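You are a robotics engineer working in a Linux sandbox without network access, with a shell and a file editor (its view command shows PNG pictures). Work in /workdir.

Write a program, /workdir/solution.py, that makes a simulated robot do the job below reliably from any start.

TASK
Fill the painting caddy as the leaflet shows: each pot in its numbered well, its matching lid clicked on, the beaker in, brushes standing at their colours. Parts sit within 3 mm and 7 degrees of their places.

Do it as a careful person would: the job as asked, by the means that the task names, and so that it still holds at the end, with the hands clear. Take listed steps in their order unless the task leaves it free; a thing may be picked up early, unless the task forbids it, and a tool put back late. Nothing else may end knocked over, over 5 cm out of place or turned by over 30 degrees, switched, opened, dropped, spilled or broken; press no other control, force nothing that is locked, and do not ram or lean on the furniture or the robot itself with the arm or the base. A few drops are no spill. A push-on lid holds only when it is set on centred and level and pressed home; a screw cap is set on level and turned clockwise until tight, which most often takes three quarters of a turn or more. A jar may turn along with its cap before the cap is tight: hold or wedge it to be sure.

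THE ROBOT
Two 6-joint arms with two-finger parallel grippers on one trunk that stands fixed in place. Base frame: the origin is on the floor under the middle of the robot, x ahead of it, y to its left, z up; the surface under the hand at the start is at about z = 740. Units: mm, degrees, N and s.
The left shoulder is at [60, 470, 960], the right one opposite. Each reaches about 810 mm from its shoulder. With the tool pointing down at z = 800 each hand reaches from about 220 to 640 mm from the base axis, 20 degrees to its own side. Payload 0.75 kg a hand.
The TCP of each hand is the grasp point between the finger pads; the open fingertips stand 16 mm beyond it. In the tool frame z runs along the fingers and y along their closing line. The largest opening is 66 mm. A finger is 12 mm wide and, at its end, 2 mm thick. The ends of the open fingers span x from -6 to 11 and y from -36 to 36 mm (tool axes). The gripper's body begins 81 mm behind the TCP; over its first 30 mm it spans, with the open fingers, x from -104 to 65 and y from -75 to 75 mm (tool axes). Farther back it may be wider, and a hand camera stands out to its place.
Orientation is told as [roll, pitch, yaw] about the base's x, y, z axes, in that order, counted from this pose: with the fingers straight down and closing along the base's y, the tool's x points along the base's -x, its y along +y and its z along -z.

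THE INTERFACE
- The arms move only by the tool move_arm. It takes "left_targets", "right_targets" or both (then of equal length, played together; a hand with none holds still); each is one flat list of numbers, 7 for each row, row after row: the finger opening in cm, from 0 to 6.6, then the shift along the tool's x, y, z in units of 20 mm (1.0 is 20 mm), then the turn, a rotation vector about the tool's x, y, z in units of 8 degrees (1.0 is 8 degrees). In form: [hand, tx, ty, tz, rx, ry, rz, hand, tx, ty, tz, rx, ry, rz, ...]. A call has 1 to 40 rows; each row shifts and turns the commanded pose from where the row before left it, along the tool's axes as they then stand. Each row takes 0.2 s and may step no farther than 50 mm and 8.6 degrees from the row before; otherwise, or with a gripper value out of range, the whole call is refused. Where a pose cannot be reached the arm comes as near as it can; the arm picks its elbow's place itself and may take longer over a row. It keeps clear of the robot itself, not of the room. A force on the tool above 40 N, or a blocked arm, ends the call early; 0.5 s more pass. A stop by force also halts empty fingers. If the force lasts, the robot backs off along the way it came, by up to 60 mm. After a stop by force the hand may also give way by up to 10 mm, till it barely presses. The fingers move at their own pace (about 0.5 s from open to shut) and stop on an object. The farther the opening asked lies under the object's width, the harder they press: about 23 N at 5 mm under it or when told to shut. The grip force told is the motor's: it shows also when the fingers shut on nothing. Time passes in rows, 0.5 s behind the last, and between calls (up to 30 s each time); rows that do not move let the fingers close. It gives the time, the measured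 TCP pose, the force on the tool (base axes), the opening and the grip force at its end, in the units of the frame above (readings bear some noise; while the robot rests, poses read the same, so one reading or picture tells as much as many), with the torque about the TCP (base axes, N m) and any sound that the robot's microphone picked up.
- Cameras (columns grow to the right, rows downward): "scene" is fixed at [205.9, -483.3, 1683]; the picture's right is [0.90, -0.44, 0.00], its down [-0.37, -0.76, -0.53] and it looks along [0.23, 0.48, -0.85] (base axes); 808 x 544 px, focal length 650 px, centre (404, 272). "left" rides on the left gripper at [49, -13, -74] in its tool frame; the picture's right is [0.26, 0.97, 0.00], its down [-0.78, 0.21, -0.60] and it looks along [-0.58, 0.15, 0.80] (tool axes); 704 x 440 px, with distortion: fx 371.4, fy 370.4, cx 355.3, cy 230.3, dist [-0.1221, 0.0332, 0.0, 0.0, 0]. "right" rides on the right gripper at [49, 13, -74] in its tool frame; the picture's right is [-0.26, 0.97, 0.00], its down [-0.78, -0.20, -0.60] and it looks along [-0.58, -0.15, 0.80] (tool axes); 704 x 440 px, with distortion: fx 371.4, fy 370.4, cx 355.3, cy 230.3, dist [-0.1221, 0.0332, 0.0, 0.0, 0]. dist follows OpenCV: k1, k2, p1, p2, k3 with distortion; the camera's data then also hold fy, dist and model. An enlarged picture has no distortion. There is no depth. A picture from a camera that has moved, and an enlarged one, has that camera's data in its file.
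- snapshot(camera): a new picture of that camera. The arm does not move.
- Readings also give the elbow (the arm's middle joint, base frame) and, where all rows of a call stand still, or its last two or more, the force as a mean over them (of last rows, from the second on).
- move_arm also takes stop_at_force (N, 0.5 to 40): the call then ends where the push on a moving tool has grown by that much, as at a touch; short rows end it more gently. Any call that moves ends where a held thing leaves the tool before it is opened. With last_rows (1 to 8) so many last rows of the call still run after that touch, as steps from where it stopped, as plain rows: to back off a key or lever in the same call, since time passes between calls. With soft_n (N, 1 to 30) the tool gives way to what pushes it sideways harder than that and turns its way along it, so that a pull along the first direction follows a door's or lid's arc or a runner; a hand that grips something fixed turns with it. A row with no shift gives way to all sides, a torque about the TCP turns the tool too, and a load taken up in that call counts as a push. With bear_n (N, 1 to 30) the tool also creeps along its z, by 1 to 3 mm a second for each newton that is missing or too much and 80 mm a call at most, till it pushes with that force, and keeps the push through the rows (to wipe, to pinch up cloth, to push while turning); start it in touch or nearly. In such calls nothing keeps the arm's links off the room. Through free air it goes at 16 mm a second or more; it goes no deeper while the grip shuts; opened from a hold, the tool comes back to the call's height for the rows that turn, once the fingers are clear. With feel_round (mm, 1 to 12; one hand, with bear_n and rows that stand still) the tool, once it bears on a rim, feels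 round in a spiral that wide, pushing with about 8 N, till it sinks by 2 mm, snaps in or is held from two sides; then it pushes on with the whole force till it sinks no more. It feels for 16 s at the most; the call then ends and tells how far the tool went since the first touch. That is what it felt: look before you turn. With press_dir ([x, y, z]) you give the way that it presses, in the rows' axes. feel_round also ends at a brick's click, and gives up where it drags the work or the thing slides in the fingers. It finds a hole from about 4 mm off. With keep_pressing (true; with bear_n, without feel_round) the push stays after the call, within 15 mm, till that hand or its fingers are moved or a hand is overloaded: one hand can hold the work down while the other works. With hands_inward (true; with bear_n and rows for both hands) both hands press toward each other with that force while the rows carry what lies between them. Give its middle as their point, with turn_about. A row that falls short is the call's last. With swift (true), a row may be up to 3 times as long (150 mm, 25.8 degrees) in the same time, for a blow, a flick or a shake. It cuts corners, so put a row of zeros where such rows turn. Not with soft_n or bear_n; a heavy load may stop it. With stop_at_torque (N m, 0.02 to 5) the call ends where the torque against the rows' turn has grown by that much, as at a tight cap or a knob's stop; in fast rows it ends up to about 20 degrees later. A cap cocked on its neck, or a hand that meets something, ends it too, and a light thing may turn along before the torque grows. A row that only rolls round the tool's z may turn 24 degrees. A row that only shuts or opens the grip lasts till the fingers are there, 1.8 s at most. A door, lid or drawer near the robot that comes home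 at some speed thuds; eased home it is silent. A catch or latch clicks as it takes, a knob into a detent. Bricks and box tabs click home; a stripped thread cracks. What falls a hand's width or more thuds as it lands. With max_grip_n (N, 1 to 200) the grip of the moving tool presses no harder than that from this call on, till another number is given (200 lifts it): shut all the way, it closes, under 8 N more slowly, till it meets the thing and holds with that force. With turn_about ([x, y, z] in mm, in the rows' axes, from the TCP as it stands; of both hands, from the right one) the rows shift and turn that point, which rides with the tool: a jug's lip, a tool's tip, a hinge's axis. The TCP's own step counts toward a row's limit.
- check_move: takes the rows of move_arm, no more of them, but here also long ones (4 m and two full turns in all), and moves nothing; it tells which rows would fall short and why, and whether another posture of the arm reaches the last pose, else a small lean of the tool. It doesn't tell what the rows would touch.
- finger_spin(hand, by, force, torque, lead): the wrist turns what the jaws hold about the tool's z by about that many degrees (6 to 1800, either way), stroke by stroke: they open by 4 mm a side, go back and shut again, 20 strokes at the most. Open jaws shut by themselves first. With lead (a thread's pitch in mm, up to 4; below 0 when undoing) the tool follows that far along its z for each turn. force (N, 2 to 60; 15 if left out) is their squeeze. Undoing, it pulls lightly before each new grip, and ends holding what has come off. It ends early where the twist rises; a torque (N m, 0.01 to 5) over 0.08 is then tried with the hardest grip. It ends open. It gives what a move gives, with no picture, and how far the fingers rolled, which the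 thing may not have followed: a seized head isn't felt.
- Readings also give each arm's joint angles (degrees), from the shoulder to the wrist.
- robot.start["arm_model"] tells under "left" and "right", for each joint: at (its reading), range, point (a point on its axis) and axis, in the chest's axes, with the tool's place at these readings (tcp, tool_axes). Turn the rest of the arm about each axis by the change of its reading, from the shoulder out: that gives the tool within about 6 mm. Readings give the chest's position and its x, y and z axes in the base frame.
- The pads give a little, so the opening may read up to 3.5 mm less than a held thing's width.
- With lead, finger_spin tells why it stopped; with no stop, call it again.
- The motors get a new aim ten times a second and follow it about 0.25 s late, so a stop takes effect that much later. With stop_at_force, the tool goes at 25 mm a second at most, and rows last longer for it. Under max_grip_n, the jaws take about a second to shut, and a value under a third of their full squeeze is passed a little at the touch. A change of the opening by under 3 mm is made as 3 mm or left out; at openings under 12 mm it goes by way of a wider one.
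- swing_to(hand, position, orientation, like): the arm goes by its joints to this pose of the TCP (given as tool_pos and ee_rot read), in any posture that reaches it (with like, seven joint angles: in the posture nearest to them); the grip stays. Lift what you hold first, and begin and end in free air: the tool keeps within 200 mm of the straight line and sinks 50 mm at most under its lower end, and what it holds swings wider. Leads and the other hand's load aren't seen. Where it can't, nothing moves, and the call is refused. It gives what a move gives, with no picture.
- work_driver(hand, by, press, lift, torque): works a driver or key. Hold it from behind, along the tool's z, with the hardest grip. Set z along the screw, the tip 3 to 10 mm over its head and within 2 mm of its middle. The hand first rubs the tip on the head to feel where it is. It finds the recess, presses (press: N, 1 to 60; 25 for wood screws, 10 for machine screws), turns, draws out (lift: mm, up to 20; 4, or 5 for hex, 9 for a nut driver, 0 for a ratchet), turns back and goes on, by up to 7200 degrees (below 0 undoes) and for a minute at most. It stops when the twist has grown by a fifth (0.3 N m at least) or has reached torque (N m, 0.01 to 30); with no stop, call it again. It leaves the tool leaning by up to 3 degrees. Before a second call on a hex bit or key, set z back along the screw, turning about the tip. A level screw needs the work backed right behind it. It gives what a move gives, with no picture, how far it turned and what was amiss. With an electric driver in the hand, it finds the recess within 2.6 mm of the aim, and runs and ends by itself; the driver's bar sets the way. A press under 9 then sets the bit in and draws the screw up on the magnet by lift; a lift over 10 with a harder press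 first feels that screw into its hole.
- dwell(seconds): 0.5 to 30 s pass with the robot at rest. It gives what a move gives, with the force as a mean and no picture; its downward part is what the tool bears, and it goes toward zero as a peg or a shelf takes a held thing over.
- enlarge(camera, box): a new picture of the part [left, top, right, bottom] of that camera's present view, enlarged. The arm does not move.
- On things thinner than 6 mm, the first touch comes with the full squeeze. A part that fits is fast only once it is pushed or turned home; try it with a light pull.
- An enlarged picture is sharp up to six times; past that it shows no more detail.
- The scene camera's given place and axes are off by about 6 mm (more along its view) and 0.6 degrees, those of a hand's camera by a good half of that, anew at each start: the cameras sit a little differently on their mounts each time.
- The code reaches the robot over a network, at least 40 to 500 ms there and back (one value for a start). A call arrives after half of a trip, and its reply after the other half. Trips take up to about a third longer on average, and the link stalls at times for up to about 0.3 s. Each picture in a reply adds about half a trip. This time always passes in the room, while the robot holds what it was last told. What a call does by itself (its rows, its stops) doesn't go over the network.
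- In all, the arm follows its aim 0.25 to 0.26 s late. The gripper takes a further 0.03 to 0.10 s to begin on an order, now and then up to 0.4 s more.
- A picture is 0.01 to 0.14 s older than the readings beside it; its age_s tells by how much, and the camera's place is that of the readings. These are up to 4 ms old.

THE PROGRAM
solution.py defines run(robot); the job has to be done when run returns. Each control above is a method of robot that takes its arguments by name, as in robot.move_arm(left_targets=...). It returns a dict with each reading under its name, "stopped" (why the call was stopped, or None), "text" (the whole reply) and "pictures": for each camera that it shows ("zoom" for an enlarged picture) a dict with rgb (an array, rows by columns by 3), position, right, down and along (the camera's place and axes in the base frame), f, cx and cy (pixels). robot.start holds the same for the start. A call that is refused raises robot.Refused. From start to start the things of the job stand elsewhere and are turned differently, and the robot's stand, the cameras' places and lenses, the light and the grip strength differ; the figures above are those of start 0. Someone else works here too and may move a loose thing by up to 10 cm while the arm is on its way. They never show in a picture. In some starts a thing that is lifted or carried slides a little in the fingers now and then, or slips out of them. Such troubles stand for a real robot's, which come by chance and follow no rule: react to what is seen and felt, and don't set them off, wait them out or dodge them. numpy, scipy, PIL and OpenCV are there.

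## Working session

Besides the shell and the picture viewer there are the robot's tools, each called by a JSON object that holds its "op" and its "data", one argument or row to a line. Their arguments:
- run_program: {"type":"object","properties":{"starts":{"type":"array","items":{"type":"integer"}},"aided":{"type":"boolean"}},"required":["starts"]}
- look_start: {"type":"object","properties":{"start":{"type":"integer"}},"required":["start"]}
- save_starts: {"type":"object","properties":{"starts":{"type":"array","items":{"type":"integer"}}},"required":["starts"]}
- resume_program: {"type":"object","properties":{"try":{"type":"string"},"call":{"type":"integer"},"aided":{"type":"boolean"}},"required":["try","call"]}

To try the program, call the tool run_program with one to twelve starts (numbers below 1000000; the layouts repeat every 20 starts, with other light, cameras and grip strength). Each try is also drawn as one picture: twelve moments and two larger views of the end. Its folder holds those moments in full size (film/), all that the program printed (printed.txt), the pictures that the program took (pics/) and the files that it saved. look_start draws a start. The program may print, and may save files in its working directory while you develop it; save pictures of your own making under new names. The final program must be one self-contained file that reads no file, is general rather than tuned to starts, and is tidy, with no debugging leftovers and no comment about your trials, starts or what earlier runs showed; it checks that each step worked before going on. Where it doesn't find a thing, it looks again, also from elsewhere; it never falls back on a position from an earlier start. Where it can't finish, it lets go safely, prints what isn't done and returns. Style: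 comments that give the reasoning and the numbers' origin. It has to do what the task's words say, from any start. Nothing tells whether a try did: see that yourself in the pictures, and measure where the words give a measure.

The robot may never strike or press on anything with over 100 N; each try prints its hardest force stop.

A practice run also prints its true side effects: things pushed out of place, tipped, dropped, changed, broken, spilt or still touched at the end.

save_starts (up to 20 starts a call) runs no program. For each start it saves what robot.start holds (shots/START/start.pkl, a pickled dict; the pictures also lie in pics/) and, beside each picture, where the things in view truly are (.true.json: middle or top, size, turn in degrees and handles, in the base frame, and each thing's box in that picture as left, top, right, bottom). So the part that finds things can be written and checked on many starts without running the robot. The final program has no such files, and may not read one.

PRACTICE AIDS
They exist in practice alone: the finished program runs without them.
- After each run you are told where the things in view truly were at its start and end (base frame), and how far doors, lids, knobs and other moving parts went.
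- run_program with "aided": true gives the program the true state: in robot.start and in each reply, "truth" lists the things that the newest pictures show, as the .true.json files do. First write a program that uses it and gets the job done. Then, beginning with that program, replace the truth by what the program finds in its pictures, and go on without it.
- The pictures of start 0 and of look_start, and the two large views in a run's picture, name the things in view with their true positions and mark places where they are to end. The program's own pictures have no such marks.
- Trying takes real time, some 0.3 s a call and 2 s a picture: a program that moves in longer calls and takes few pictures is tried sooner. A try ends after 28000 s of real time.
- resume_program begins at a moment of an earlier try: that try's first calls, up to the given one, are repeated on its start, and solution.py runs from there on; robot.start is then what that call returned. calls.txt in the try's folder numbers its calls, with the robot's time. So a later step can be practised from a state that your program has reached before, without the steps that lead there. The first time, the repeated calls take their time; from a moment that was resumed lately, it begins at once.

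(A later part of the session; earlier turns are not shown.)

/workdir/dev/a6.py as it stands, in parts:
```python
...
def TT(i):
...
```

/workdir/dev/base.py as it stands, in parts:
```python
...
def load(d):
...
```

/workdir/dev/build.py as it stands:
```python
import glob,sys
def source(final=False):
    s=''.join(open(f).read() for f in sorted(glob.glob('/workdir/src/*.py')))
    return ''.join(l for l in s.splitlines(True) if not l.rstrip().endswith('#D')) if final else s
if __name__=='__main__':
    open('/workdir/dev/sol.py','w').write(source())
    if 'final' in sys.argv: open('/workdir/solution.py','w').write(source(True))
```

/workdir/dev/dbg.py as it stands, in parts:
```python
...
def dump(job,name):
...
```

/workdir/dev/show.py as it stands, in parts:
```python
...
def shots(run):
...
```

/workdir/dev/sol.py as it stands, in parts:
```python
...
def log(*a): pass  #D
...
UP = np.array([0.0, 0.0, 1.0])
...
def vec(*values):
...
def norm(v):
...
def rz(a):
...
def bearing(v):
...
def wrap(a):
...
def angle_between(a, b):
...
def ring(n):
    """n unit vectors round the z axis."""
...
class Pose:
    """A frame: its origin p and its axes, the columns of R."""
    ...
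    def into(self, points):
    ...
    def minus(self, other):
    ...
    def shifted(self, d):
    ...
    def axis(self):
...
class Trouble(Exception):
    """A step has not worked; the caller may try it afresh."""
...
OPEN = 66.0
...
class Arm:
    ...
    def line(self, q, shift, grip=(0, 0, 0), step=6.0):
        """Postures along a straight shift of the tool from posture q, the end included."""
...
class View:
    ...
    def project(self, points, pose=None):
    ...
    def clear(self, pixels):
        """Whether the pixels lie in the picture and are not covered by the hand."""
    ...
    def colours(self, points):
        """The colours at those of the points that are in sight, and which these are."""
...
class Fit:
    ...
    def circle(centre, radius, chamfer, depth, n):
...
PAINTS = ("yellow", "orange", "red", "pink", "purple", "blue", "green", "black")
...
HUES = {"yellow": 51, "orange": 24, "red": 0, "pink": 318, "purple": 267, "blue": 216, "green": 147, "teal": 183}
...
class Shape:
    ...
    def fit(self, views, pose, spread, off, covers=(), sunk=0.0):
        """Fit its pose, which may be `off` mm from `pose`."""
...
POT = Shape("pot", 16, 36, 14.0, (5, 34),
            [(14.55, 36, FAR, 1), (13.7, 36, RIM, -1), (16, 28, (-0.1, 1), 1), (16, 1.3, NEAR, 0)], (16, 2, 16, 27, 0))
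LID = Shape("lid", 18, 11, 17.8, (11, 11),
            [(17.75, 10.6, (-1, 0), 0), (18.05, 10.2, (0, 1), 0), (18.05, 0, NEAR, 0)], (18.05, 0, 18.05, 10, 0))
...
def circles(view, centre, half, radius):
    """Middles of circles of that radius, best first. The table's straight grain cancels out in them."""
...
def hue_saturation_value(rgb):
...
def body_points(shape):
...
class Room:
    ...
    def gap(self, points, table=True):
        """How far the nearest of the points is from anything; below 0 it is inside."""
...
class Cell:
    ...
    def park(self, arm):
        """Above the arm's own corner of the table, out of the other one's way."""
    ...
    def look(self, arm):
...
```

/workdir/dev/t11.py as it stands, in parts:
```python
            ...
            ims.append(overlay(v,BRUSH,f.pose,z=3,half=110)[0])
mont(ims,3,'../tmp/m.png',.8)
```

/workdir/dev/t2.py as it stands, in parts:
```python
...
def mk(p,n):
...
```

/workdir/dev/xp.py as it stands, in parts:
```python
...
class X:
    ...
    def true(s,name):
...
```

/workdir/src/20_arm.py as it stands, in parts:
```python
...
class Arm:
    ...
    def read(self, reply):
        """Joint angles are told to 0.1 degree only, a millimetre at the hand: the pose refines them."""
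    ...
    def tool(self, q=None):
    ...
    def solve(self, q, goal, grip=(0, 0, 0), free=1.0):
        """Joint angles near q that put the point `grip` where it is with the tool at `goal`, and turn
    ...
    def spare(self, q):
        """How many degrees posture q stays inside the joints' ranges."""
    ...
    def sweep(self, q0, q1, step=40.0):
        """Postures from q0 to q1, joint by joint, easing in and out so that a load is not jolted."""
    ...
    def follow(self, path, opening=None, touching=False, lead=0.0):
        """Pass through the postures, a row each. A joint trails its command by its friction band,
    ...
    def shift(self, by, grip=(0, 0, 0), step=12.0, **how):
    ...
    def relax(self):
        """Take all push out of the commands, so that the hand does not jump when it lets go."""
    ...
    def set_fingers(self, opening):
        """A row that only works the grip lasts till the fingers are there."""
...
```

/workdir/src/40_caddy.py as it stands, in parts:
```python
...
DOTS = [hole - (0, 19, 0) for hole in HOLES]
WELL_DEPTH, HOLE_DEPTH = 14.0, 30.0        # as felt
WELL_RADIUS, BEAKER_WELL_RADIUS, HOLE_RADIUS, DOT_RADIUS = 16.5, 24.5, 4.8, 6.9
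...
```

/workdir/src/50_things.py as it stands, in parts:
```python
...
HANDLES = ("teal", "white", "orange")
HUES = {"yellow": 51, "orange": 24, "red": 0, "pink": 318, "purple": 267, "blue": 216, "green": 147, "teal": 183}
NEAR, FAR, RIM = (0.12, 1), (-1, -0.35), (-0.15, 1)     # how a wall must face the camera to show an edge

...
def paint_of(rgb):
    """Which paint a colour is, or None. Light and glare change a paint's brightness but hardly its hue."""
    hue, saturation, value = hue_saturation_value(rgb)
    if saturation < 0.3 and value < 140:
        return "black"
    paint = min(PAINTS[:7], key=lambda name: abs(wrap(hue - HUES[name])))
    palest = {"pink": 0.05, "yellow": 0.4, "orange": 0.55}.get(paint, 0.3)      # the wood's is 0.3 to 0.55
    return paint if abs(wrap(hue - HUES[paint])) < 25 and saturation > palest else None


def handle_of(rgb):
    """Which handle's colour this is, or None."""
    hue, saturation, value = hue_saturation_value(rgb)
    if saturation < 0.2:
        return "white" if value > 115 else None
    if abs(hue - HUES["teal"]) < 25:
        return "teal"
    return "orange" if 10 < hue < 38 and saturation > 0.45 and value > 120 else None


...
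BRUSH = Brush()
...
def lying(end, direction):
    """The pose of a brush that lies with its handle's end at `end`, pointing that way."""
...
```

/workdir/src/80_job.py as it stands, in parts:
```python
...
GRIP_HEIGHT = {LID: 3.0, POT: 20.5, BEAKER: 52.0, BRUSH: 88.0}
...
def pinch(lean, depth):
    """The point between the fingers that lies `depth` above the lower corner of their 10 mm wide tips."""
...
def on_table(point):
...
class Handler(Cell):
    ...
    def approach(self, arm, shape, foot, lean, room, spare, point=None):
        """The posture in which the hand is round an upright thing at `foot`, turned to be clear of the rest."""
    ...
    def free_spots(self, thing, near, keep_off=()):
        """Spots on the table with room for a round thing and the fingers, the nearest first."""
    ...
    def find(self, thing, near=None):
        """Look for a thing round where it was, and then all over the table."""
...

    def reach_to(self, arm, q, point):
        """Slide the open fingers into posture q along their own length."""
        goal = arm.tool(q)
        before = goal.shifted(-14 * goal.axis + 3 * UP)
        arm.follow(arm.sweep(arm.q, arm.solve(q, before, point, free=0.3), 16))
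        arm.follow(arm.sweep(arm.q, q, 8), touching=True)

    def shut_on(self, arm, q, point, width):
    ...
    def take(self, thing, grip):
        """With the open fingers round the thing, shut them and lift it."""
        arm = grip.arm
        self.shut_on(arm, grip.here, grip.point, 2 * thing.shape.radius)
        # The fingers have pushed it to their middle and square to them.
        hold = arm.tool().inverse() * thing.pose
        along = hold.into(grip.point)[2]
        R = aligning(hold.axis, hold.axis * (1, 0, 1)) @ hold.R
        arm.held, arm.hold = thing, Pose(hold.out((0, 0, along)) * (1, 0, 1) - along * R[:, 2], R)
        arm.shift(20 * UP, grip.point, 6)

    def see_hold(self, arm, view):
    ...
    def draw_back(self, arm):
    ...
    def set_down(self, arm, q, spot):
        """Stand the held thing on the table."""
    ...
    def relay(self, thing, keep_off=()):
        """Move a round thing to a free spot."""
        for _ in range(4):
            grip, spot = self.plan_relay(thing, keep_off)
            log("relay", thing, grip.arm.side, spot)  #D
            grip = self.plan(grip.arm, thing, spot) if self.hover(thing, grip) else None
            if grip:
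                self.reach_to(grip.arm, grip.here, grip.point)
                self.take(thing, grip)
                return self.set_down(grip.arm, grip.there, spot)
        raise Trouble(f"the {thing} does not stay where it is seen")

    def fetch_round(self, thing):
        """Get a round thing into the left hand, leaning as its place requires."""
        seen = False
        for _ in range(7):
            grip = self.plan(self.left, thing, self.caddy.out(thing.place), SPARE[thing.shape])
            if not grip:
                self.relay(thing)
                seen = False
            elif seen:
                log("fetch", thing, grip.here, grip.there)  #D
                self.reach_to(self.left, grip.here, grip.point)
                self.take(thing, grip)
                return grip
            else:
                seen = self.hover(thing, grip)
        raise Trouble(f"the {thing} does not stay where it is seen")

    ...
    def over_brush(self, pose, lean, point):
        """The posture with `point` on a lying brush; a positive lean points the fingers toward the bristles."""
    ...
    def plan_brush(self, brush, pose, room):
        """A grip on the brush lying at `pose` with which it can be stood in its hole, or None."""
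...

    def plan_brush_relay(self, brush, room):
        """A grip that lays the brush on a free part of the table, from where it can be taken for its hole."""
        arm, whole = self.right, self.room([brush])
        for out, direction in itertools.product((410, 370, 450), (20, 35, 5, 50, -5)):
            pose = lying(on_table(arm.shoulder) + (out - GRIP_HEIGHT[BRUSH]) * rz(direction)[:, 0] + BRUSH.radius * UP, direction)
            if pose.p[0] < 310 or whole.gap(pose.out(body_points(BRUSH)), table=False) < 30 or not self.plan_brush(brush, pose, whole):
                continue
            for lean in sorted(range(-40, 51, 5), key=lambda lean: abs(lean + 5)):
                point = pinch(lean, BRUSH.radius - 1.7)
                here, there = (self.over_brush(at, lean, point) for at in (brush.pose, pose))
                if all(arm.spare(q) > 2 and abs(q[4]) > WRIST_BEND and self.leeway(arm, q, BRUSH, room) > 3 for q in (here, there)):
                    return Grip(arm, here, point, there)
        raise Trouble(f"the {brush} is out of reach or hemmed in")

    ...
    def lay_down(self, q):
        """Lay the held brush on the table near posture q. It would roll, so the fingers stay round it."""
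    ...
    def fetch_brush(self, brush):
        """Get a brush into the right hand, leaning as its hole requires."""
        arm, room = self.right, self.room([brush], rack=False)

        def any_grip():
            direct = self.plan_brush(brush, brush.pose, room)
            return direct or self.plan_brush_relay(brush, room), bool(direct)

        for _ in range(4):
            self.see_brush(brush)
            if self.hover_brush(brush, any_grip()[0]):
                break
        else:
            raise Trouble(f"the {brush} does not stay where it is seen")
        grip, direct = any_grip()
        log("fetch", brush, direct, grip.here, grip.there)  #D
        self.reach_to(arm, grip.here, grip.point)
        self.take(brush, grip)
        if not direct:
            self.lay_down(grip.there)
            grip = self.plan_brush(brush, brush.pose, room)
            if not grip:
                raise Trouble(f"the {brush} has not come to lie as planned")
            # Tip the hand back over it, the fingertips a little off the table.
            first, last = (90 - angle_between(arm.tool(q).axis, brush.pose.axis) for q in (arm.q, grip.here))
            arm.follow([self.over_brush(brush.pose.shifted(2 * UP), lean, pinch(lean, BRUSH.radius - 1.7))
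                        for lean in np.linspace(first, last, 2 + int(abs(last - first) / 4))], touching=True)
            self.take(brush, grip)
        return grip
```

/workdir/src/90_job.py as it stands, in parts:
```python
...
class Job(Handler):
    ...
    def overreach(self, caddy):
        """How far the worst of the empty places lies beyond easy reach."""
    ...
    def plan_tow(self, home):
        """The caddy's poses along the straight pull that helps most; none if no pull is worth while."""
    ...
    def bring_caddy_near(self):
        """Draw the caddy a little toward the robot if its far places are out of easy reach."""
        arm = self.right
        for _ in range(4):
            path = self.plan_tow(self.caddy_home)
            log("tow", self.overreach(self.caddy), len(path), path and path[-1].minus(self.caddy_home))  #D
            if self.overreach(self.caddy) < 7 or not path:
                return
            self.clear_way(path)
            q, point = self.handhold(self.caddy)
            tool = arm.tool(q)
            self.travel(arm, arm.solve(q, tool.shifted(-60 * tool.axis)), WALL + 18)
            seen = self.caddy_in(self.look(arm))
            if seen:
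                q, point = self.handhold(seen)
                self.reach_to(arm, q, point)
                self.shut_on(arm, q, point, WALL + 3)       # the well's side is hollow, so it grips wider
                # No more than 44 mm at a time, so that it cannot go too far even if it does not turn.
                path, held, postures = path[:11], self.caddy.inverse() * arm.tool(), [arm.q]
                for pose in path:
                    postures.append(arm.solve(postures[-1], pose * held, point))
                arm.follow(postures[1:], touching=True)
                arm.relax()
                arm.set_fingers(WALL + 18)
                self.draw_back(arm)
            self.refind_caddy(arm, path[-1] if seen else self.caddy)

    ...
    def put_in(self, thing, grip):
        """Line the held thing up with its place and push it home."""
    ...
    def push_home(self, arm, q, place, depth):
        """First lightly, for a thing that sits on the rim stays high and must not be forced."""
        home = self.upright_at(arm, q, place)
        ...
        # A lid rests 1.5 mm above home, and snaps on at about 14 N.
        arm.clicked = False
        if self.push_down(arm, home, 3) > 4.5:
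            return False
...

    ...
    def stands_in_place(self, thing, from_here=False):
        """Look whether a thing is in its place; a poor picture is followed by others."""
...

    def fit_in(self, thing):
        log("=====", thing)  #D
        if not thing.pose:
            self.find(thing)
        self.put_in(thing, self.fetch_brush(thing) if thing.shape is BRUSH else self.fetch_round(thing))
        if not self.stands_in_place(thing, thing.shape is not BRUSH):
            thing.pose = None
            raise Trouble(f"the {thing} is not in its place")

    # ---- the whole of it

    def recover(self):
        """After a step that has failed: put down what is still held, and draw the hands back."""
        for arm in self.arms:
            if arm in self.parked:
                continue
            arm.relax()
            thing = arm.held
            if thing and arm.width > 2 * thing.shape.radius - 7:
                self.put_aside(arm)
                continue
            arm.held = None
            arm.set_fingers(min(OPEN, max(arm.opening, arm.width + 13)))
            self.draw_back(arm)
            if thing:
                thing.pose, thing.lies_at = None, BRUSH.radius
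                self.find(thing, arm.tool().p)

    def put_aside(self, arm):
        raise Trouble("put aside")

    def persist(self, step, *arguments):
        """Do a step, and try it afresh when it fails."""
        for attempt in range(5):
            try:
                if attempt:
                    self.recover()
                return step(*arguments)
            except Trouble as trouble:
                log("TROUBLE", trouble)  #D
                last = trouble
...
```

View /workdir/tmp/m.png

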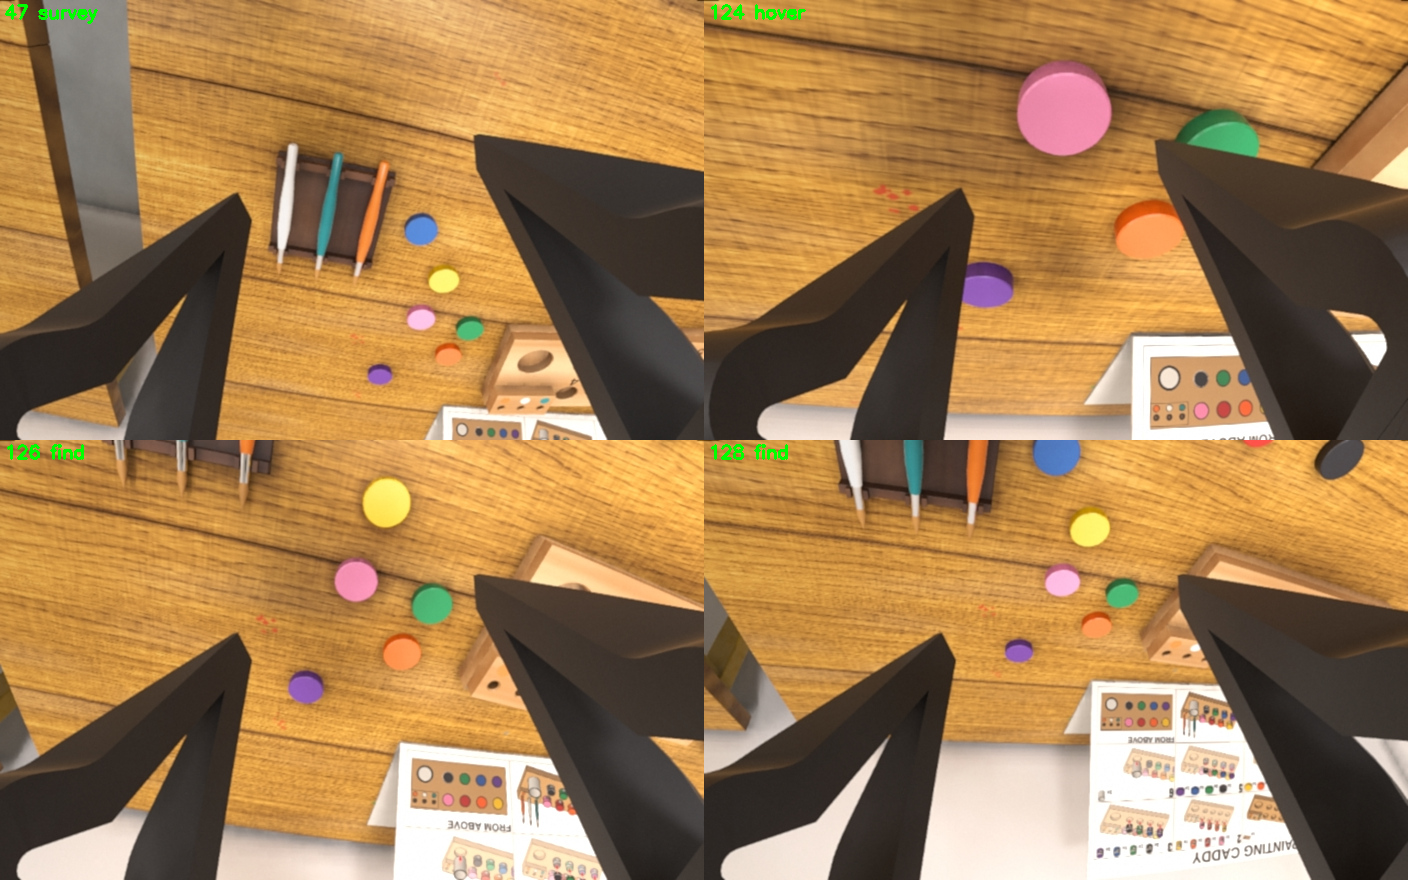

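```bash
cd /workdir; ls shots | tr '\n' ' '; echo; ls shots/0 shots/0/pics; ls runs | tr '\n' ' '; cat dev/base.py dev/t2.py | head -80; python3 -c "
import json;d=json.load(open('shots/0/pics/000_scene.true.json'));print(json.dumps(d)[:900])"
```

```text
0 1 10 11 12 13 14 15 16 17 18 19 2 3 4 5 6 7 8 9 
shots/0:
pics
start.pkl

shots/0/pics:
000_left.json
000_left.png
000_left.true.json
000_right.json
000_right.png
000_right.true.json
000_scene.json
000_scene.png
000_scene.true.json
002_start0 003_start0 004_start0 004_start1 004_start4 005_start2 005_start3 006_start0 006_start1 007_start0 007_start4 008_start22 008_start23 008_start25 008_start26 008_start27 008_start29 008_start30 008_start31 008_start33 008_start39 009_start0 009_start4 010_start0 011_start0 011_start19 import numpy as np, pickle, time, os, cv2
from scipy.spatial.transform import Rotation as Rot
R0=np.diag([-1.,1,-1])
def rv(v): return Rot.from_rotvec(np.radians(v)).as_matrix()
def tov(R): return np.degrees(Rot.from_matrix(R).as_rotvec())
def Rz(a): return rv([0,0,a])
def Ry(a): return rv([0,a,0])
def Rx(a): return rv([a,0,0])
def from_rpy(e): return Rz(e[2])@Ry(e[1])@Rx(e[0])@R0
def to_rpy(R): return Rot.from_matrix(R@R0).as_euler('xyz',degrees=True)
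def tool(heading,lean,roll=0): return Rz(heading)@Ry(-lean)@R0@Rz(roll)
SH={'left':np.array([60,470,960.]),'right':np.array([60,-470,960.])}
def heading(side,p): d=np.array(p[:2])-SH[side][:2]; return np.degrees(np.arctan2(d[1],d[0]))
class Rec:
    """records calls and replies"""
    def __init__(s,robot):
        s.r=robot; s.Refused=robot.Refused; s.start=robot.start; s.f=open('log.pkl','wb'); s.n=0
        s.put('start',{},robot.start)
    def put(s,name,kw,r):
        o=dict(r); 
        o['pictures']={c:{k:(cv2.imencode('.jpg',v[...,::-1],[1,97,cv2.IMWRITE_JPEG_SAMPLING_FACTOR,cv2.IMWRITE_JPEG_SAMPLING_FACTOR_444])[1] if k=='rgb' else v) for k,v in p.items()} for c,p in r.get('pictures',{}).items()}
        pickle.dump((name,kw,o),s.f); s.f.flush()
    def note(s,**kw): pickle.dump(('note',kw,{'pictures':{}}),s.f); s.f.flush()
    def __getattr__(s,name):
        def call(**kw):
            r=getattr(s.r,name)(**kw); s.n+=1; s.put(name,kw,r); return r
        return call
def load(d):
    out=[]
    with open(os.path.join(d,'log.pkl'),'rb') as f:
        while True:
            try: e=pickle.load(f)
            except Exception: break
            out.append(e)
    return out
def img(p): return cv2.imdecode(p['rgb'],1)
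class Arm:
    def __init__(s,robot,side):
        s.robot=robot; s.side=side; s.r=robot.start; s.grip=66
        s.p=s.pos()+[4,0,8]; s.R=R0.copy()
    def pos(s): return np.array(s.r[s.side+'_tool_pos'])
    def rot(s): return from_rpy(s.r[s.side+'_ee_rot'])
    def swing(s,p,R):
        s.r=s.robot.swing_to(hand=s.side,position=[float(x) for x in p],orientation=[float(x) for x in to_rpy(R)]); s.p=np.array(p,float); s.R=R
    def rows(s,p,R=None,step=40,turn=8,grip=None,hold=0):
        if R is None: R=s.R
        if grip is not None: s.grip=grip
        p=np.array(p,float); w=tov(s.R.T@R); d=p-s.p
        n=int(max(1,np.ceil(np.linalg.norm(d)/step),np.ceil(np.linalg.norm(w)/turn))); out=[]
        for i in range(n):
            out+=[s.grip/10,*(s.R.T@d/n/20),*(w/n/8)]; s.R=s.R@rv(w/n)
        s.p=p; s.R=R
        return [float(x) for x in out+[s.grip/10,0,0,0,0,0,0]*hold]
    def send(s,rows,**kw):
        for i in range(0,len(rows),280):
            s.r=s.robot.move_arm(**{s.side+'_targets':rows[i:i+280]},**kw)
            if s.r['stopped']: print('STOP',s.r['stopped']); break
        return s.r
    def go(s,p,R=None,step=40,turn=8,grip=None,hold=1,**kw):
        r=s.send(s.rows(p,R,step,turn,grip,hold),**kw)
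        if hasattr(s.robot,'note'): s.robot.note(side=s.side,cp=s.p.copy(),cR=s.R.copy())
        return r
    def snap(s): return s.robot.snapshot(camera=s.side)
from sol import *
import base,show,glob,pickle,time
np.set_printoptions(precision=2,suppress=True,linewidth=200)
def mk(p,n):
    p=dict(p); p['rgb']=base.img(p)[...,::-1]; v=View(p,n['eye']); v.hide_fingers(n['mount'],n['width']); return v
if __name__=='__main__':
  out=[]
  for d in sorted(glob.glob('../runs/008_*')):
    run=d.split('/')[-1]; last=base.load(d)[-1][1]; T=last['T']; C=last['final']; c=T['painting caddy']; P=Pose((*c['centre'][:2],740),rz(c['yaw']))
    W={n:C.out(P.into(t['centre'])) for n,t in T.items()}; t0=time.time()
    for k,(t,p,n) in enumerate(show.shots(run)):
        if t in('cal','leaflet') and k not in(4,9): continue
        v=mk(p,n)
        for sh in(POT,LID,BEAKER):
            for sc,top in circles(v,vec(560,(330 if n['side']=='left' else -200),740+sh.height),330,sh.mouth)[:20]:
                if (abs(C.into(top)[:2])<(165,80)).all(): continue
                f=sh.fit(v,Pose(top-sh.height*UP),(4,4,1,.2,.2,.01),2.5)
{"time_s": 0.0, "things": [{"name": "painting caddy", "centre": [569.0, 119.0, 764.0], "size": [320.0, 150.0, 48.0], "yaw": -90.0, "tilt": 0, "foot_top_z": [740.0, 788.0], "box": [367, 139, 524, 309]}, {"name": "yellow paint pot", "centre": [617.0, 434.0, 758.0], "size": [32.0, 32.0, 36.0], "yaw": -98.0, "tilt": 0, "foot_top_z": [740.0, 776.0], "box": [379, 85, 395, 109]}, {"name": "orange paint pot", "centre": [412.0, 464.0, 758.0], "size": [32.0, 32.0, 36.0], "yaw": -72.0, "tilt": 0, "foot_top_z": [740.0, 776.0], "box": [277, 110, 293, 132]}, {"name": "red paint pot", "centre": [606.0, 523.0, 758.0], "size": [32.0, 32.0, 36.0], "yaw": -56.0, "tilt": 0, "foot_top_z":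 [740.0, 776.0], "box": [356, 60, 372, 84]}, {"name": "pink paint pot", "centre": [392.0, 295.0, 758.0], "size": [32.0, 32.0, 36.0], "yaw": -135.0, "tilt": 0, "foot_top_z": [740.0, 776.0], "box": [299, 170, 316, 194]}, {"nam
```

{"op": "save_starts", "data": {
  "starts": [1000,1001,1002,1003,1004,1005,1006,1007,1008,1009,1010,1011,1012,1013,1014,1015,1016,1017,1018,1019]
}}

```text
shots/1000: start.pkl, pics/000_scene.true.json, pics/000_right.true.json, pics/000_left.true.json
shots/1001: start.pkl, pics/000_scene.true.json, pics/000_right.true.json, pics/000_left.true.json
shots/1002: start.pkl, pics/000_scene.true.json, pics/000_right.true.json, pics/000_left.true.json
shots/1003: start.pkl, pics/000_scene.true.json, pics/000_right.true.json, pics/000_left.true.json
shots/1004: start.pkl, pics/000_scene.true.json, pics/000_right.true.json, pics/000_left.true.json
shots/1005: start.pkl, pics/000_scene.true.json, pics/000_right.true.json, pics/000_left.true.json
shots/1006: start.pkl, pics/000_scene.true.json, pics/000_right.true.json, pics/000_left.true.json
shots/1007: start.pkl, pics/000_scene.true.json, pics/000_right.true.json, pics/000_left.true.json
shots/1008: start.pkl, pics/000_scene.true.json, pics/000_right.true.json, pics/000_left.true.json
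shots/1009: start.pkl, pics/000_scene.true.json, pics/000_right.true.json, pics/000_left.true.json
shots/1010: start.pkl, pics/000_scene.true.json, pics/000_right.true.json, pics/000_left.true.json
shots/1011: start.pkl, pics/000_scene.true.json, pics/000_right.true.json, pics/000_left.true.json
shots/1012: start.pkl, pics/000_scene.true.json, pics/000_right.true.json, pics/000_left.true.json
shots/1013: start.pkl, pics/000_scene.true.json, pics/000_right.true.json, pics/000_left.true.json
shots/1014: start.pkl, pics/000_scene.true.json, pics/000_right.true.json, pics/000_left.true.json
shots/1015: start.pkl, pics/000_scene.true.json, pics/000_right.true.json, pics/000_left.true.json
shots/1016: start.pkl, pics/000_scene.true.json, pics/000_right.true.json, pics/000_left.true.json
shots/1017: start.pkl, pics/000_scene.true.json, pics/000_right.true.json, pics/000_left.true.json
shots/1018: start.pkl, pics/000_scene.true.json, pics/000_right.true.json, pics/000_left.true.json
shots/1019: start.pkl, pics/000_scene.true.json, pics/000_right.true.json, pics/000_left.true.json
```

{"op": "save_starts", "data": {
  "starts": [1020,1021,1022,1023,1024,1025,1026,1027,1028,1029,1030,1031,1032,1033,1034,1035,1036,1037,1038,1039]
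}}

```text
shots/1020: start.pkl, pics/000_scene.true.json, pics/000_right.true.json, pics/000_left.true.json
shots/1021: start.pkl, pics/000_scene.true.json, pics/000_right.true.json, pics/000_left.true.json
shots/1022: start.pkl, pics/000_scene.true.json, pics/000_right.true.json, pics/000_left.true.json
shots/1023: start.pkl, pics/000_scene.true.json, pics/000_right.true.json, pics/000_left.true.json
shots/1024: start.pkl, pics/000_scene.true.json, pics/000_right.true.json, pics/000_left.true.json
shots/1025: start.pkl, pics/000_scene.true.json, pics/000_right.true.json, pics/000_left.true.json
shots/1026: start.pkl, pics/000_scene.true.json, pics/000_right.true.json, pics/000_left.true.json
shots/1027: start.pkl, pics/000_scene.true.json, pics/000_right.true.json, pics/000_left.true.json
shots/1028: start.pkl, pics/000_scene.true.json, pics/000_right.true.json, pics/000_left.true.json
shots/1029: start.pkl, pics/000_scene.true.json, pics/000_right.true.json, pics/000_left.true.json
shots/1030: start.pkl, pics/000_scene.true.json, pics/000_right.true.json, pics/000_left.true.json
shots/1031: start.pkl, pics/000_scene.true.json, pics/000_right.true.json, pics/000_left.true.json
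shots/1032: start.pkl, pics/000_scene.true.json, pics/000_right.true.json, pics/000_left.true.json
shots/1033: start.pkl, pics/000_scene.true.json, pics/000_right.true.json, pics/000_left.true.json
shots/1034: start.pkl, pics/000_scene.true.json, pics/000_right.true.json, pics/000_left.true.json
shots/1035: start.pkl, pics/000_scene.true.json, pics/000_right.true.json, pics/000_left.true.json
shots/1036: start.pkl, pics/000_scene.true.json, pics/000_right.true.json, pics/000_left.true.json
shots/1037: start.pkl, pics/000_scene.true.json, pics/000_right.true.json, pics/000_left.true.json
shots/1038: start.pkl, pics/000_scene.true.json, pics/000_right.true.json, pics/000_left.true.json
shots/1039: start.pkl, pics/000_scene.true.json, pics/000_right.true.json, pics/000_left.true.json
```

```bash
cd /workdir/dev; cat > c1.py <<'E'
import json,glob,cv2,numpy as np,pickle
out=[]
for f in glob.glob('../shots/*/pics/*.true.json'):
    im=cv2.imread(f.replace('.true.json','.png'))[...,::-1].astype(np.float32); cam=f.split('_')[-1].split('.')[0]; st=int(f.split('/')[2])
    for t in json.load(open(f))['things']:
        if 'lid' in t['name']:
            l,tp,r,b=t['box']
            if l<=1 or tp<=1 or r>=im.shape[1]-1 or b>=im.shape[0]-1: continue
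            w,h=r-l,b-tp; cx,cy=(l+r)/2,(tp+b)/2
            if cam=='scene': cy-=0.1*h
            p=im[int(cy-.15*h):int(cy+.15*h)+1,int(cx-.15*w):int(cx+.15*w)+1].reshape(-1,3)
            if p.std(0).max()>7: continue
            out.append((t['name'].split()[0],np.median(p,0),cam,st))
pickle.dump(out,open('../tmp/col_shots.pkl','wb')); print(len(out))
E
python3 c1.py; cat > c2.py <<'E'
from t2 import *
from a6 import TT
import sys
out=[]
for d in sorted(glob.glob('../runs/00[89]_*')+glob.glob('../runs/01*')):
    run=d.split('/')[-1]; st=int(run.split('start')[1]); T=TT(st%20)
    for k,(t,p,n) in enumerate(show.shots(run)):
        if 'eye' not in n: continue
        if 'cal' in t and k not in (4,9): continue
        if st==19 and k>45: break
        v=mk(p,n)
        for name,th in T.items():
            sh=LID if 'lid' in name else POT if 'pot' in name else None
            if not sh: continue
            c=vec(*th['centre'][:2],740); px=v.project(c[None]+sh.height*UP)
            if not v.clear(px)[0] or v.pose.into(c)[2]<30: continue
            cs=circles(v,c+sh.height*UP,36,sh.mouth)
            if not cs or norm(cs[0][:2]-c[:2])>12: continue
            f=sh.fit([v],Pose(cs[0]-sh.height*UP),(4,4,1,.2,.2,.01),2.5)
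            if f.share>0.62 and f.agree>36:
                col=v.colours(f.pose.out(ring(24)*sh.patch[0]+sh.patch[1]*UP))[0]
                if len(col)>=8: out.append((name.split()[0],np.median(col,0),sh.name,st,t))
pickle.dump(out,open('../tmp/col_runs.pkl','wb')); print(len(out))
E
grep -n "def TT" -A6 a6.py; grep -n "__main__" a6.py; time python3 c2.py | tail -3
```

```text
6:def TT(i):
7-    T={}
8-    for f in glob.glob(f'../shots/{i}/pics/*.true.json'):
9-        for t in json.load(open(f))['things']: T[t['name']]=t
10-    return T
11-if __name__=='__main__':
12-  for i in range(20):
11:if __name__=='__main__':
510Traceback (most recent call last):
  File "/workdir/dev/c1.py", line 7, in <module>
    l,tp,r,b=t['box']
             ~^^^^^^^
KeyError: 'box'

real	0m7.139s
user	0m7.060s
sys	0m0.220s
```

```bash
cd /workdir/dev; sed -i "s/if 'lid' in t\['name'\]:/if 'lid' in t['name'] and t.get('box'):/" c1.py; python3 c1.py; cat > c3.py <<'E'
import pickle,numpy as np,cv2
from sol import *
A=pickle.load(open('../tmp/col_shots.pkl','rb')); B=pickle.load(open('../tmp/col_runs.pkl','rb'))
D=[(a[0],a[1],a[2],a[3]) for a in A]+[(b[0],b[1],b[2],b[3]) for b in B]
im=np.full((900,1440,3),128,np.uint8)
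C=dict(yellow=(0,255,255),orange=(0,140,255),red=(0,0,255),pink=(255,150,255),purple=(160,0,120),blue=(255,0,0),green=(0,160,0),black=(0,0,0))
for n,rgb,k,st in D:
    h,s,v=hue_saturation_value(rgb); x=int(((h+180)%360)*4); y=int(890-s*880)
    if k=='pot': cv2.rectangle(im,(x-3,y-3),(x+3,y+3),C[n],1)
    else: cv2.circle(im,(x,y),2,C[n],-1)
for h in range(0,360,20): x=int(((h+180)%360)*4); cv2.line(im,(x,0),(x,900),(100,100,100)); cv2.putText(im,str(h),(x,12),0,.4,(255,255,255))
for s in range(11): y=int(890-s*88); cv2.line(im,(0,y),(1440,y),(100,100,100)); cv2.putText(im,str(s/10),(0,y),0,.4,(255,255,255))
cv2.imwrite('../tmp/m.png',im)
for n in PAINTS:
    X=np.array([hue_saturation_value(d[1]) for d in D if d[0]==n]); X[:,0]=wrap(X[:,0]-HUES.get(n,0))+HUES.get(n,0)
    print(n,len(X),np.percentile(X,[0,2,50,98,100],axis=0).T.round(2).tolist())
E
python3 c3.py
```

```text
354
yellow 219 [[41.64, 44.85, 51.41, 60.12, 61.8], [0.39, 0.45, 0.69, 0.91, 0.98], [189.0, 202.24, 247.0, 255.0, 255.0]]
orange 223 [[19.22, 19.49, 22.29, 28.79, 40.98], [0.48, 0.56, 0.74, 0.87, 0.9], [190.58, 206.83, 247.0, 255.0, 255.0]]
red 202 [[-20.0, -1.27, 1.86, 3.69, 5.71], [0.05, 0.53, 0.68, 0.75, 0.77], [66.0, 148.02, 204.5, 254.4, 255.0]]
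pink 37 [[299.86, 300.04, 328.07, 336.68, 336.68], [0.13, 0.15, 0.34, 0.42, 0.43], [213.39, 221.1, 252.31, 254.6, 254.79]]
purple 34 [[262.33, 262.67, 270.29, 275.81, 276.03], [0.49, 0.5, 0.54, 0.59, 0.6], [106.59, 113.96, 151.5, 184.53, 190.37]]
blue 52 [[215.22, 215.51, 218.12, 219.94, 222.71], [0.43, 0.48, 0.63, 0.71, 0.72], [130.16, 135.82, 186.41, 223.98, 228.2]]
green 47 [[135.54, 138.16, 143.4, 149.43, 151.43], [0.41, 0.46, 0.6, 0.67, 0.7], [108.02, 110.89, 153.69, 195.43, 203.33]]
black 50 [[-137.46, -125.97, -4.58, 22.91, 23.79], [0.04, 0.04, 0.08, 0.11, 0.12], [39.71, 46.74, 66.7, 119.72, 126.77]]
```

View /workdir/tmp/m.png

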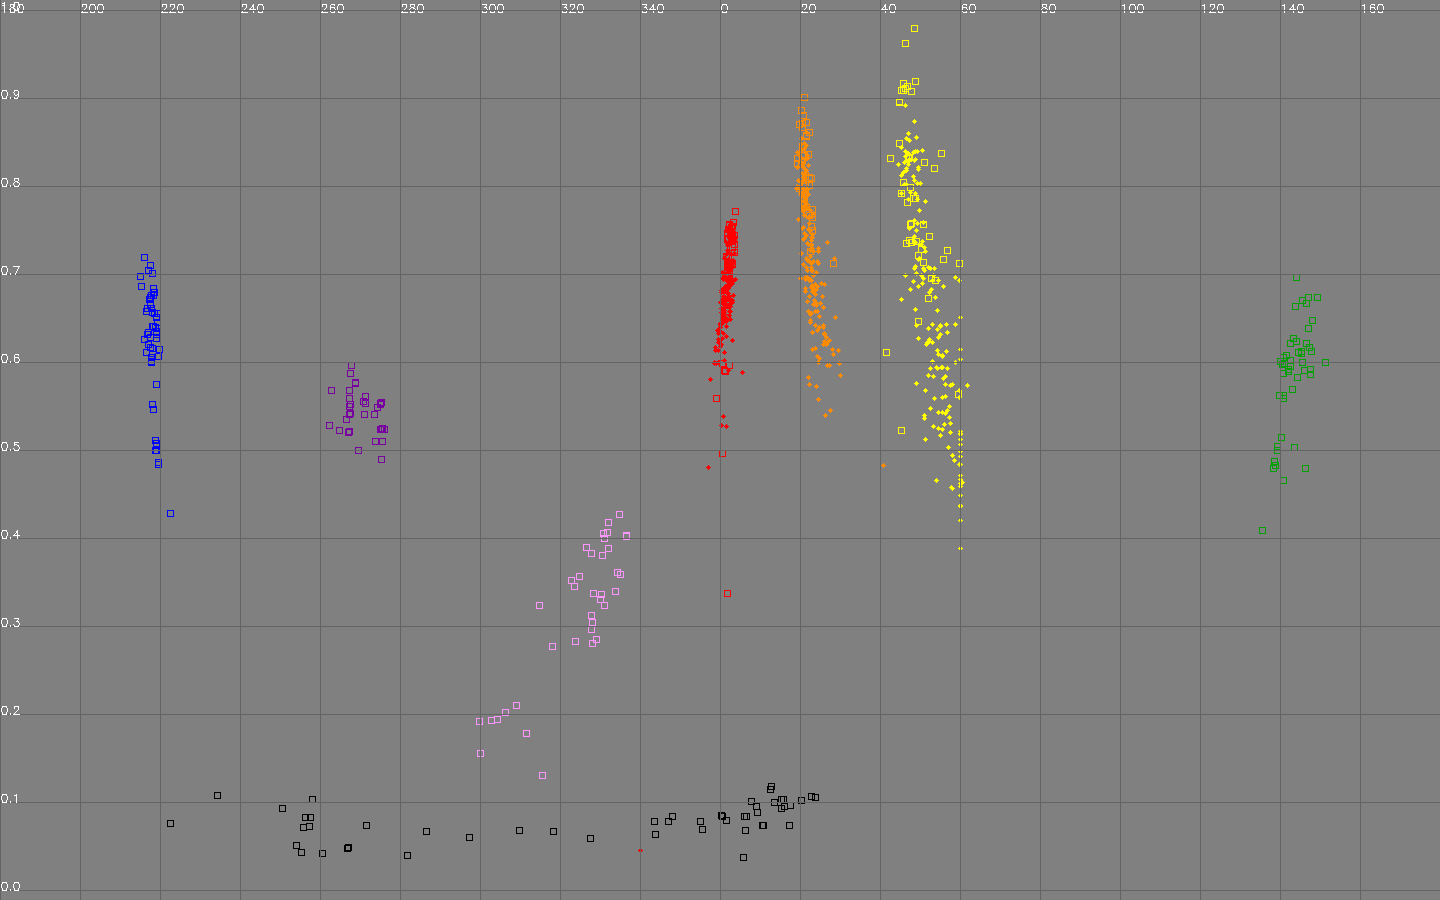

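```bash
cd /workdir; python3 - <<'E'
import re
def sub(f,a,b,n=1):
    s=open(f).read(); assert s.count(a)>=1,(f,a); assert n!=1 or s.count(a)==1,(f,a,s.count(a)); open(f,'w').write(s.replace(a,b))
sub('src/40_caddy.py','14.0, 30.0 ','14.0, 32.0 ')
sub('src/50_things.py','''HUES = {"yellow": 51, "orange": 24, "red": 0, "pink": 318, "purple": 267, "blue": 216, "green": 147, "teal": 183}
''','''# Each paint's range of hues, to halfway between the measured ones, and its least saturation. Bright light
# pales pink a lot; orange and yellow must be told from the wood, whose saturation is 0.3 to 0.55.
HUES = {"red": (-12, 12, 0.3), "orange": (12, 36, 0.5), "yellow": (36, 80, 0.36), "green": (110, 175, 0.3),
        "blue": (195, 242, 0.3), "purple": (242, 288, 0.3), "pink": (288, 348, 0.05)}
''')
sub('src/50_things.py','''    if saturation < 0.3 and value < 140:
        return "black"
    paint = min(PAINTS[:7], key=lambda name: abs(wrap(hue - HUES[name])))
    palest = {"pink": 0.05, "yellow": 0.4, "orange": 0.55}.get(paint, 0.3)      # the wood's is 0.3 to 0.55
    return paint if abs(wrap(hue - HUES[paint])) < 25 and saturation > palest else None
''','''    if saturation < 0.25 and value < 160:
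        return "black"
    for paint, (low, high, palest) in HUES.items():
        if (hue - low) % 360 < high - low and saturation > palest:
            return paint
    return None
''')
sub('src/50_things.py','abs(hue - HUES["teal"]) < 25','158 < hue < 208')

# ---- close look before the fingers go round the thing
sub('src/80_job.py','''    def reach_to(self, arm, q, point):
        """Slide the open fingers into posture q along their own length."""
        goal = arm.tool(q)
        before = goal.shifted(-14 * goal.axis + 3 * UP)
        arm.follow(arm.sweep(arm.q, arm.solve(q, before, point, free=0.3), 16))
        arm.follow(arm.sweep(arm.q, q, 8), touching=True)
''','''    def close_in(self, arm, q, point, depth):
        """Bring the open fingers to where they have `depth` left to go down, along their own length."""
        goal = arm.tool(q)
        before = goal.shifted(depth / goal.axis[2] * goal.axis + 4 * UP)
        arm.follow(arm.sweep(arm.q, arm.solve(q, before, point, free=0.3), 16))

    def reach_to(self, thing, grip):
        """Put the open fingers round the thing. A last look, while they are still above it, makes sure
        that neither comes down on it."""
        arm, shape = grip.arm, thing.shape
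        self.close_in(arm, grip.here, grip.point, 14 if shape is BRUSH else shape.height - GRIP_HEIGHT[shape] + 3)
        fit = shape.fit([self.look(arm)], thing.pose, (2, 2, 1, 0.3, 0.3, 0.3), 2.5)
        log("  close", fit.agree, fit.visible, fit.pose.minus(thing.pose))  #D
        if fit.share < 0.55:
            raise Trouble(f"the {thing} is no longer before the fingers")
        arm.follow(arm.sweep(arm.q, grip.here, 8), touching=True)
''')
sub('src/80_job.py','self.reach_to(grip.arm, grip.here, grip.point)','self.reach_to(thing, grip)')
sub('src/80_job.py','self.reach_to(self.left, grip.here, grip.point)','self.reach_to(thing, grip)')
sub('src/80_job.py','self.reach_to(arm, grip.here, grip.point)','self.reach_to(brush, grip)')
sub('src/90_job.py','''                self.reach_to(arm, q, point)
''','''                self.close_in(arm, q, point, 13)
                arm.follow(arm.sweep(arm.q, q, 8), touching=True)
''')
sub('src/80_job.py','''        arm.held, arm.hold = thing, Pose(hold.out((0, 0, along)) * (1, 0, 1) - along * R[:, 2], R)
''','''        arm.held, arm.hold = thing, Pose(hold.out((0, 0, along)) * (1, 0, 1) - along * R[:, 2], R)
        arm.clicked = False
''')
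sub('src/90_job.py','''        arm.clicked = False
''','')
# ---- brush beds
sub('src/80_job.py','''    def plan_brush_relay(self, brush, room):
        """A grip that lays the brush on a free part of the table, from where it can be taken for its hole."""
        arm, whole = self.right, self.room([brush])
        for out, direction in itertools.product((410, 370, 450), (20, 35, 5, 50, -5)):
            pose = lying(on_table(arm.shoulder) + (out - GRIP_HEIGHT[BRUSH]) * rz(direction)[:, 0] + BRUSH.radius * UP, direction)
            if pose.p[0] < 310 or whole.gap(pose.out(body_points(BRUSH)), table=False) < 30 or not self.plan_brush(brush, pose, whole):
                continue
            for lean in''','''    def free_beds(self, brush):
        """Poses on a free part of the table from which the brush can be taken for its hole."""
        room, below = self.room([brush]), on_table(self.right.shoulder) + BRUSH.radius * UP
        for out, direction in itertools.product((410, 370, 450), (20, 35, 5, 50, -5)):
            pose = lying(below + (out - GRIP_HEIGHT[BRUSH]) * rz(direction)[:, 0], direction)
            if (pose.p[0] > 310 and room.gap(pose.out(body_points(BRUSH)), table=False) > 30
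                    and self.plan_brush(brush, pose, room)):
                yield pose

    def plan_brush_relay(self, brush, room):
        """A grip that takes the brush from where it lies to one of those poses."""
        arm = self.right
        for pose in self.free_beds(brush):
            for lean in''')
s=open('src/90_job.py').read()
i=s.index('    def fit_in(self, thing):')
s=s[:i]+'''    def fit_in(self, thing):
        log("=====", thing)  #D
        if not thing.pose:
            if self.stands_in_place(thing):
                return
            self.find(thing)
        self.bring_caddy_near()
        self.put_in(thing, self.fetch_brush(thing) if thing.shape is BRUSH else self.fetch_round(thing))
        if not self.stands_in_place(thing, thing.shape is not BRUSH):
            thing.pose = None
            raise Trouble(f"the {thing} is not in its place")

    # ---- the whole of it

    def put_aside(self, arm):
        """Put the held thing on a free part of the table."""
        thing = arm.held
        arm.shift((HOLE_DEPTH + 6 if thing.shape is BRUSH else WELL_DEPTH + 6) * UP, arm.hold.p, 5)
        if thing.shape is BRUSH:
            lean = 90 - angle_between(UP, arm.hold.axis)
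            for pose in self.free_beds(thing):
                q = self.over_brush(pose, lean, pinch(lean, BRUSH.radius - 1.7))
                if arm.spare(q) > 2:
                    self.lay_down(q)
                    return self.draw_back(arm)
        else:
            lean, room = bearing(-arm.hold.axis[[2, 0]]), self.room()
            for spot in self.free_spots(thing, on_table(arm.tool().p)):
                q = self.approach(arm, thing.shape, spot, lean, room, 6)
                if q is not None:
                    return self.set_down(arm, q, spot)
        raise Trouble(f"there is no room to put the {thing} down")

    def recover(self):
        """After a step that has failed: put down what is still held, and draw the hands back."""
        for arm in self.arms:
            if arm in self.parked:
                continue
            arm.relax()
            thing = arm.held
            if thing and arm.width > 2 * thing.shape.radius - 7:
                self.put_aside(arm)
                continue
            arm.held = None
            arm.set_fingers(min(OPEN, max(arm.opening, arm.width + 13)))
            self.draw_back(arm)
            if thing:
                thing.pose, thing.lies_at = None, BRUSH.radius
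                self.find(thing, arm.tool().p)

    def persist(self, step, *arguments):
        """Do a step, and try it afresh when it fails."""
        for attempt in range(5):
            try:
                if attempt:
                    self.recover()
                return step(*arguments)
            except Trouble as trouble:
                log("TROUBLE", trouble)  #D
                last = trouble
        raise last

    def fill_caddy(self):
        self.persist(self.calibrate)
        self.caddy_home = self.caddy
        self.persist(self.read_dots)
        self.persist(self.survey)
        for thing in self.things:
            self.persist(self.fit_in, thing)
'''
s=s.replace('''        for _ in range(4):
            path = self.plan_tow(self.caddy_home)
            log("tow", self.overreach(self.caddy), len(path), path and path[-1].minus(self.caddy_home))  #D
            if self.overreach(self.caddy) < 7 or not path:
                return
''','''        for _ in range(4):
            path = self.plan_tow(self.caddy_home) if self.overreach(self.caddy) > 7 and not self.beaker.placed else []
            if not path:
                return
            log("tow", self.overreach(self.caddy), len(path), path[-1].minus(self.caddy_home))  #D
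''')
open('src/90_job.py','w').write(s)
E
cat > dev/e8.py <<'E'
import dbg,sol,traceback,time
def run(robot):
    robot=dbg.wrap(robot); J=sol.Job(robot)
    try:
        J.persist(J.calibrate); J.caddy_home=J.caddy; J.persist(J.read_dots); J.persist(J.survey); dbg.dump(J,'survey')
        sol.log('missing',[str(t) for t in J.things if not t.pose])
        for t in J.things:
            J.persist(J.fit_in,t); dbg.dump(J,str(t).replace(' ','_'))
        J.park(J.left); J.park(J.right)
        sol.log('DONE cpu',time.process_time())
    except Exception: sol.log('FAILED',traceback.format_exc())
E
cd dev; python3 build.py; python3 -c "import sol"; cd ..; echo "import sys; sys.path.insert(0,'/workdir/dev'); from e8 import run" > solution.py
```

```text
(no output)
```

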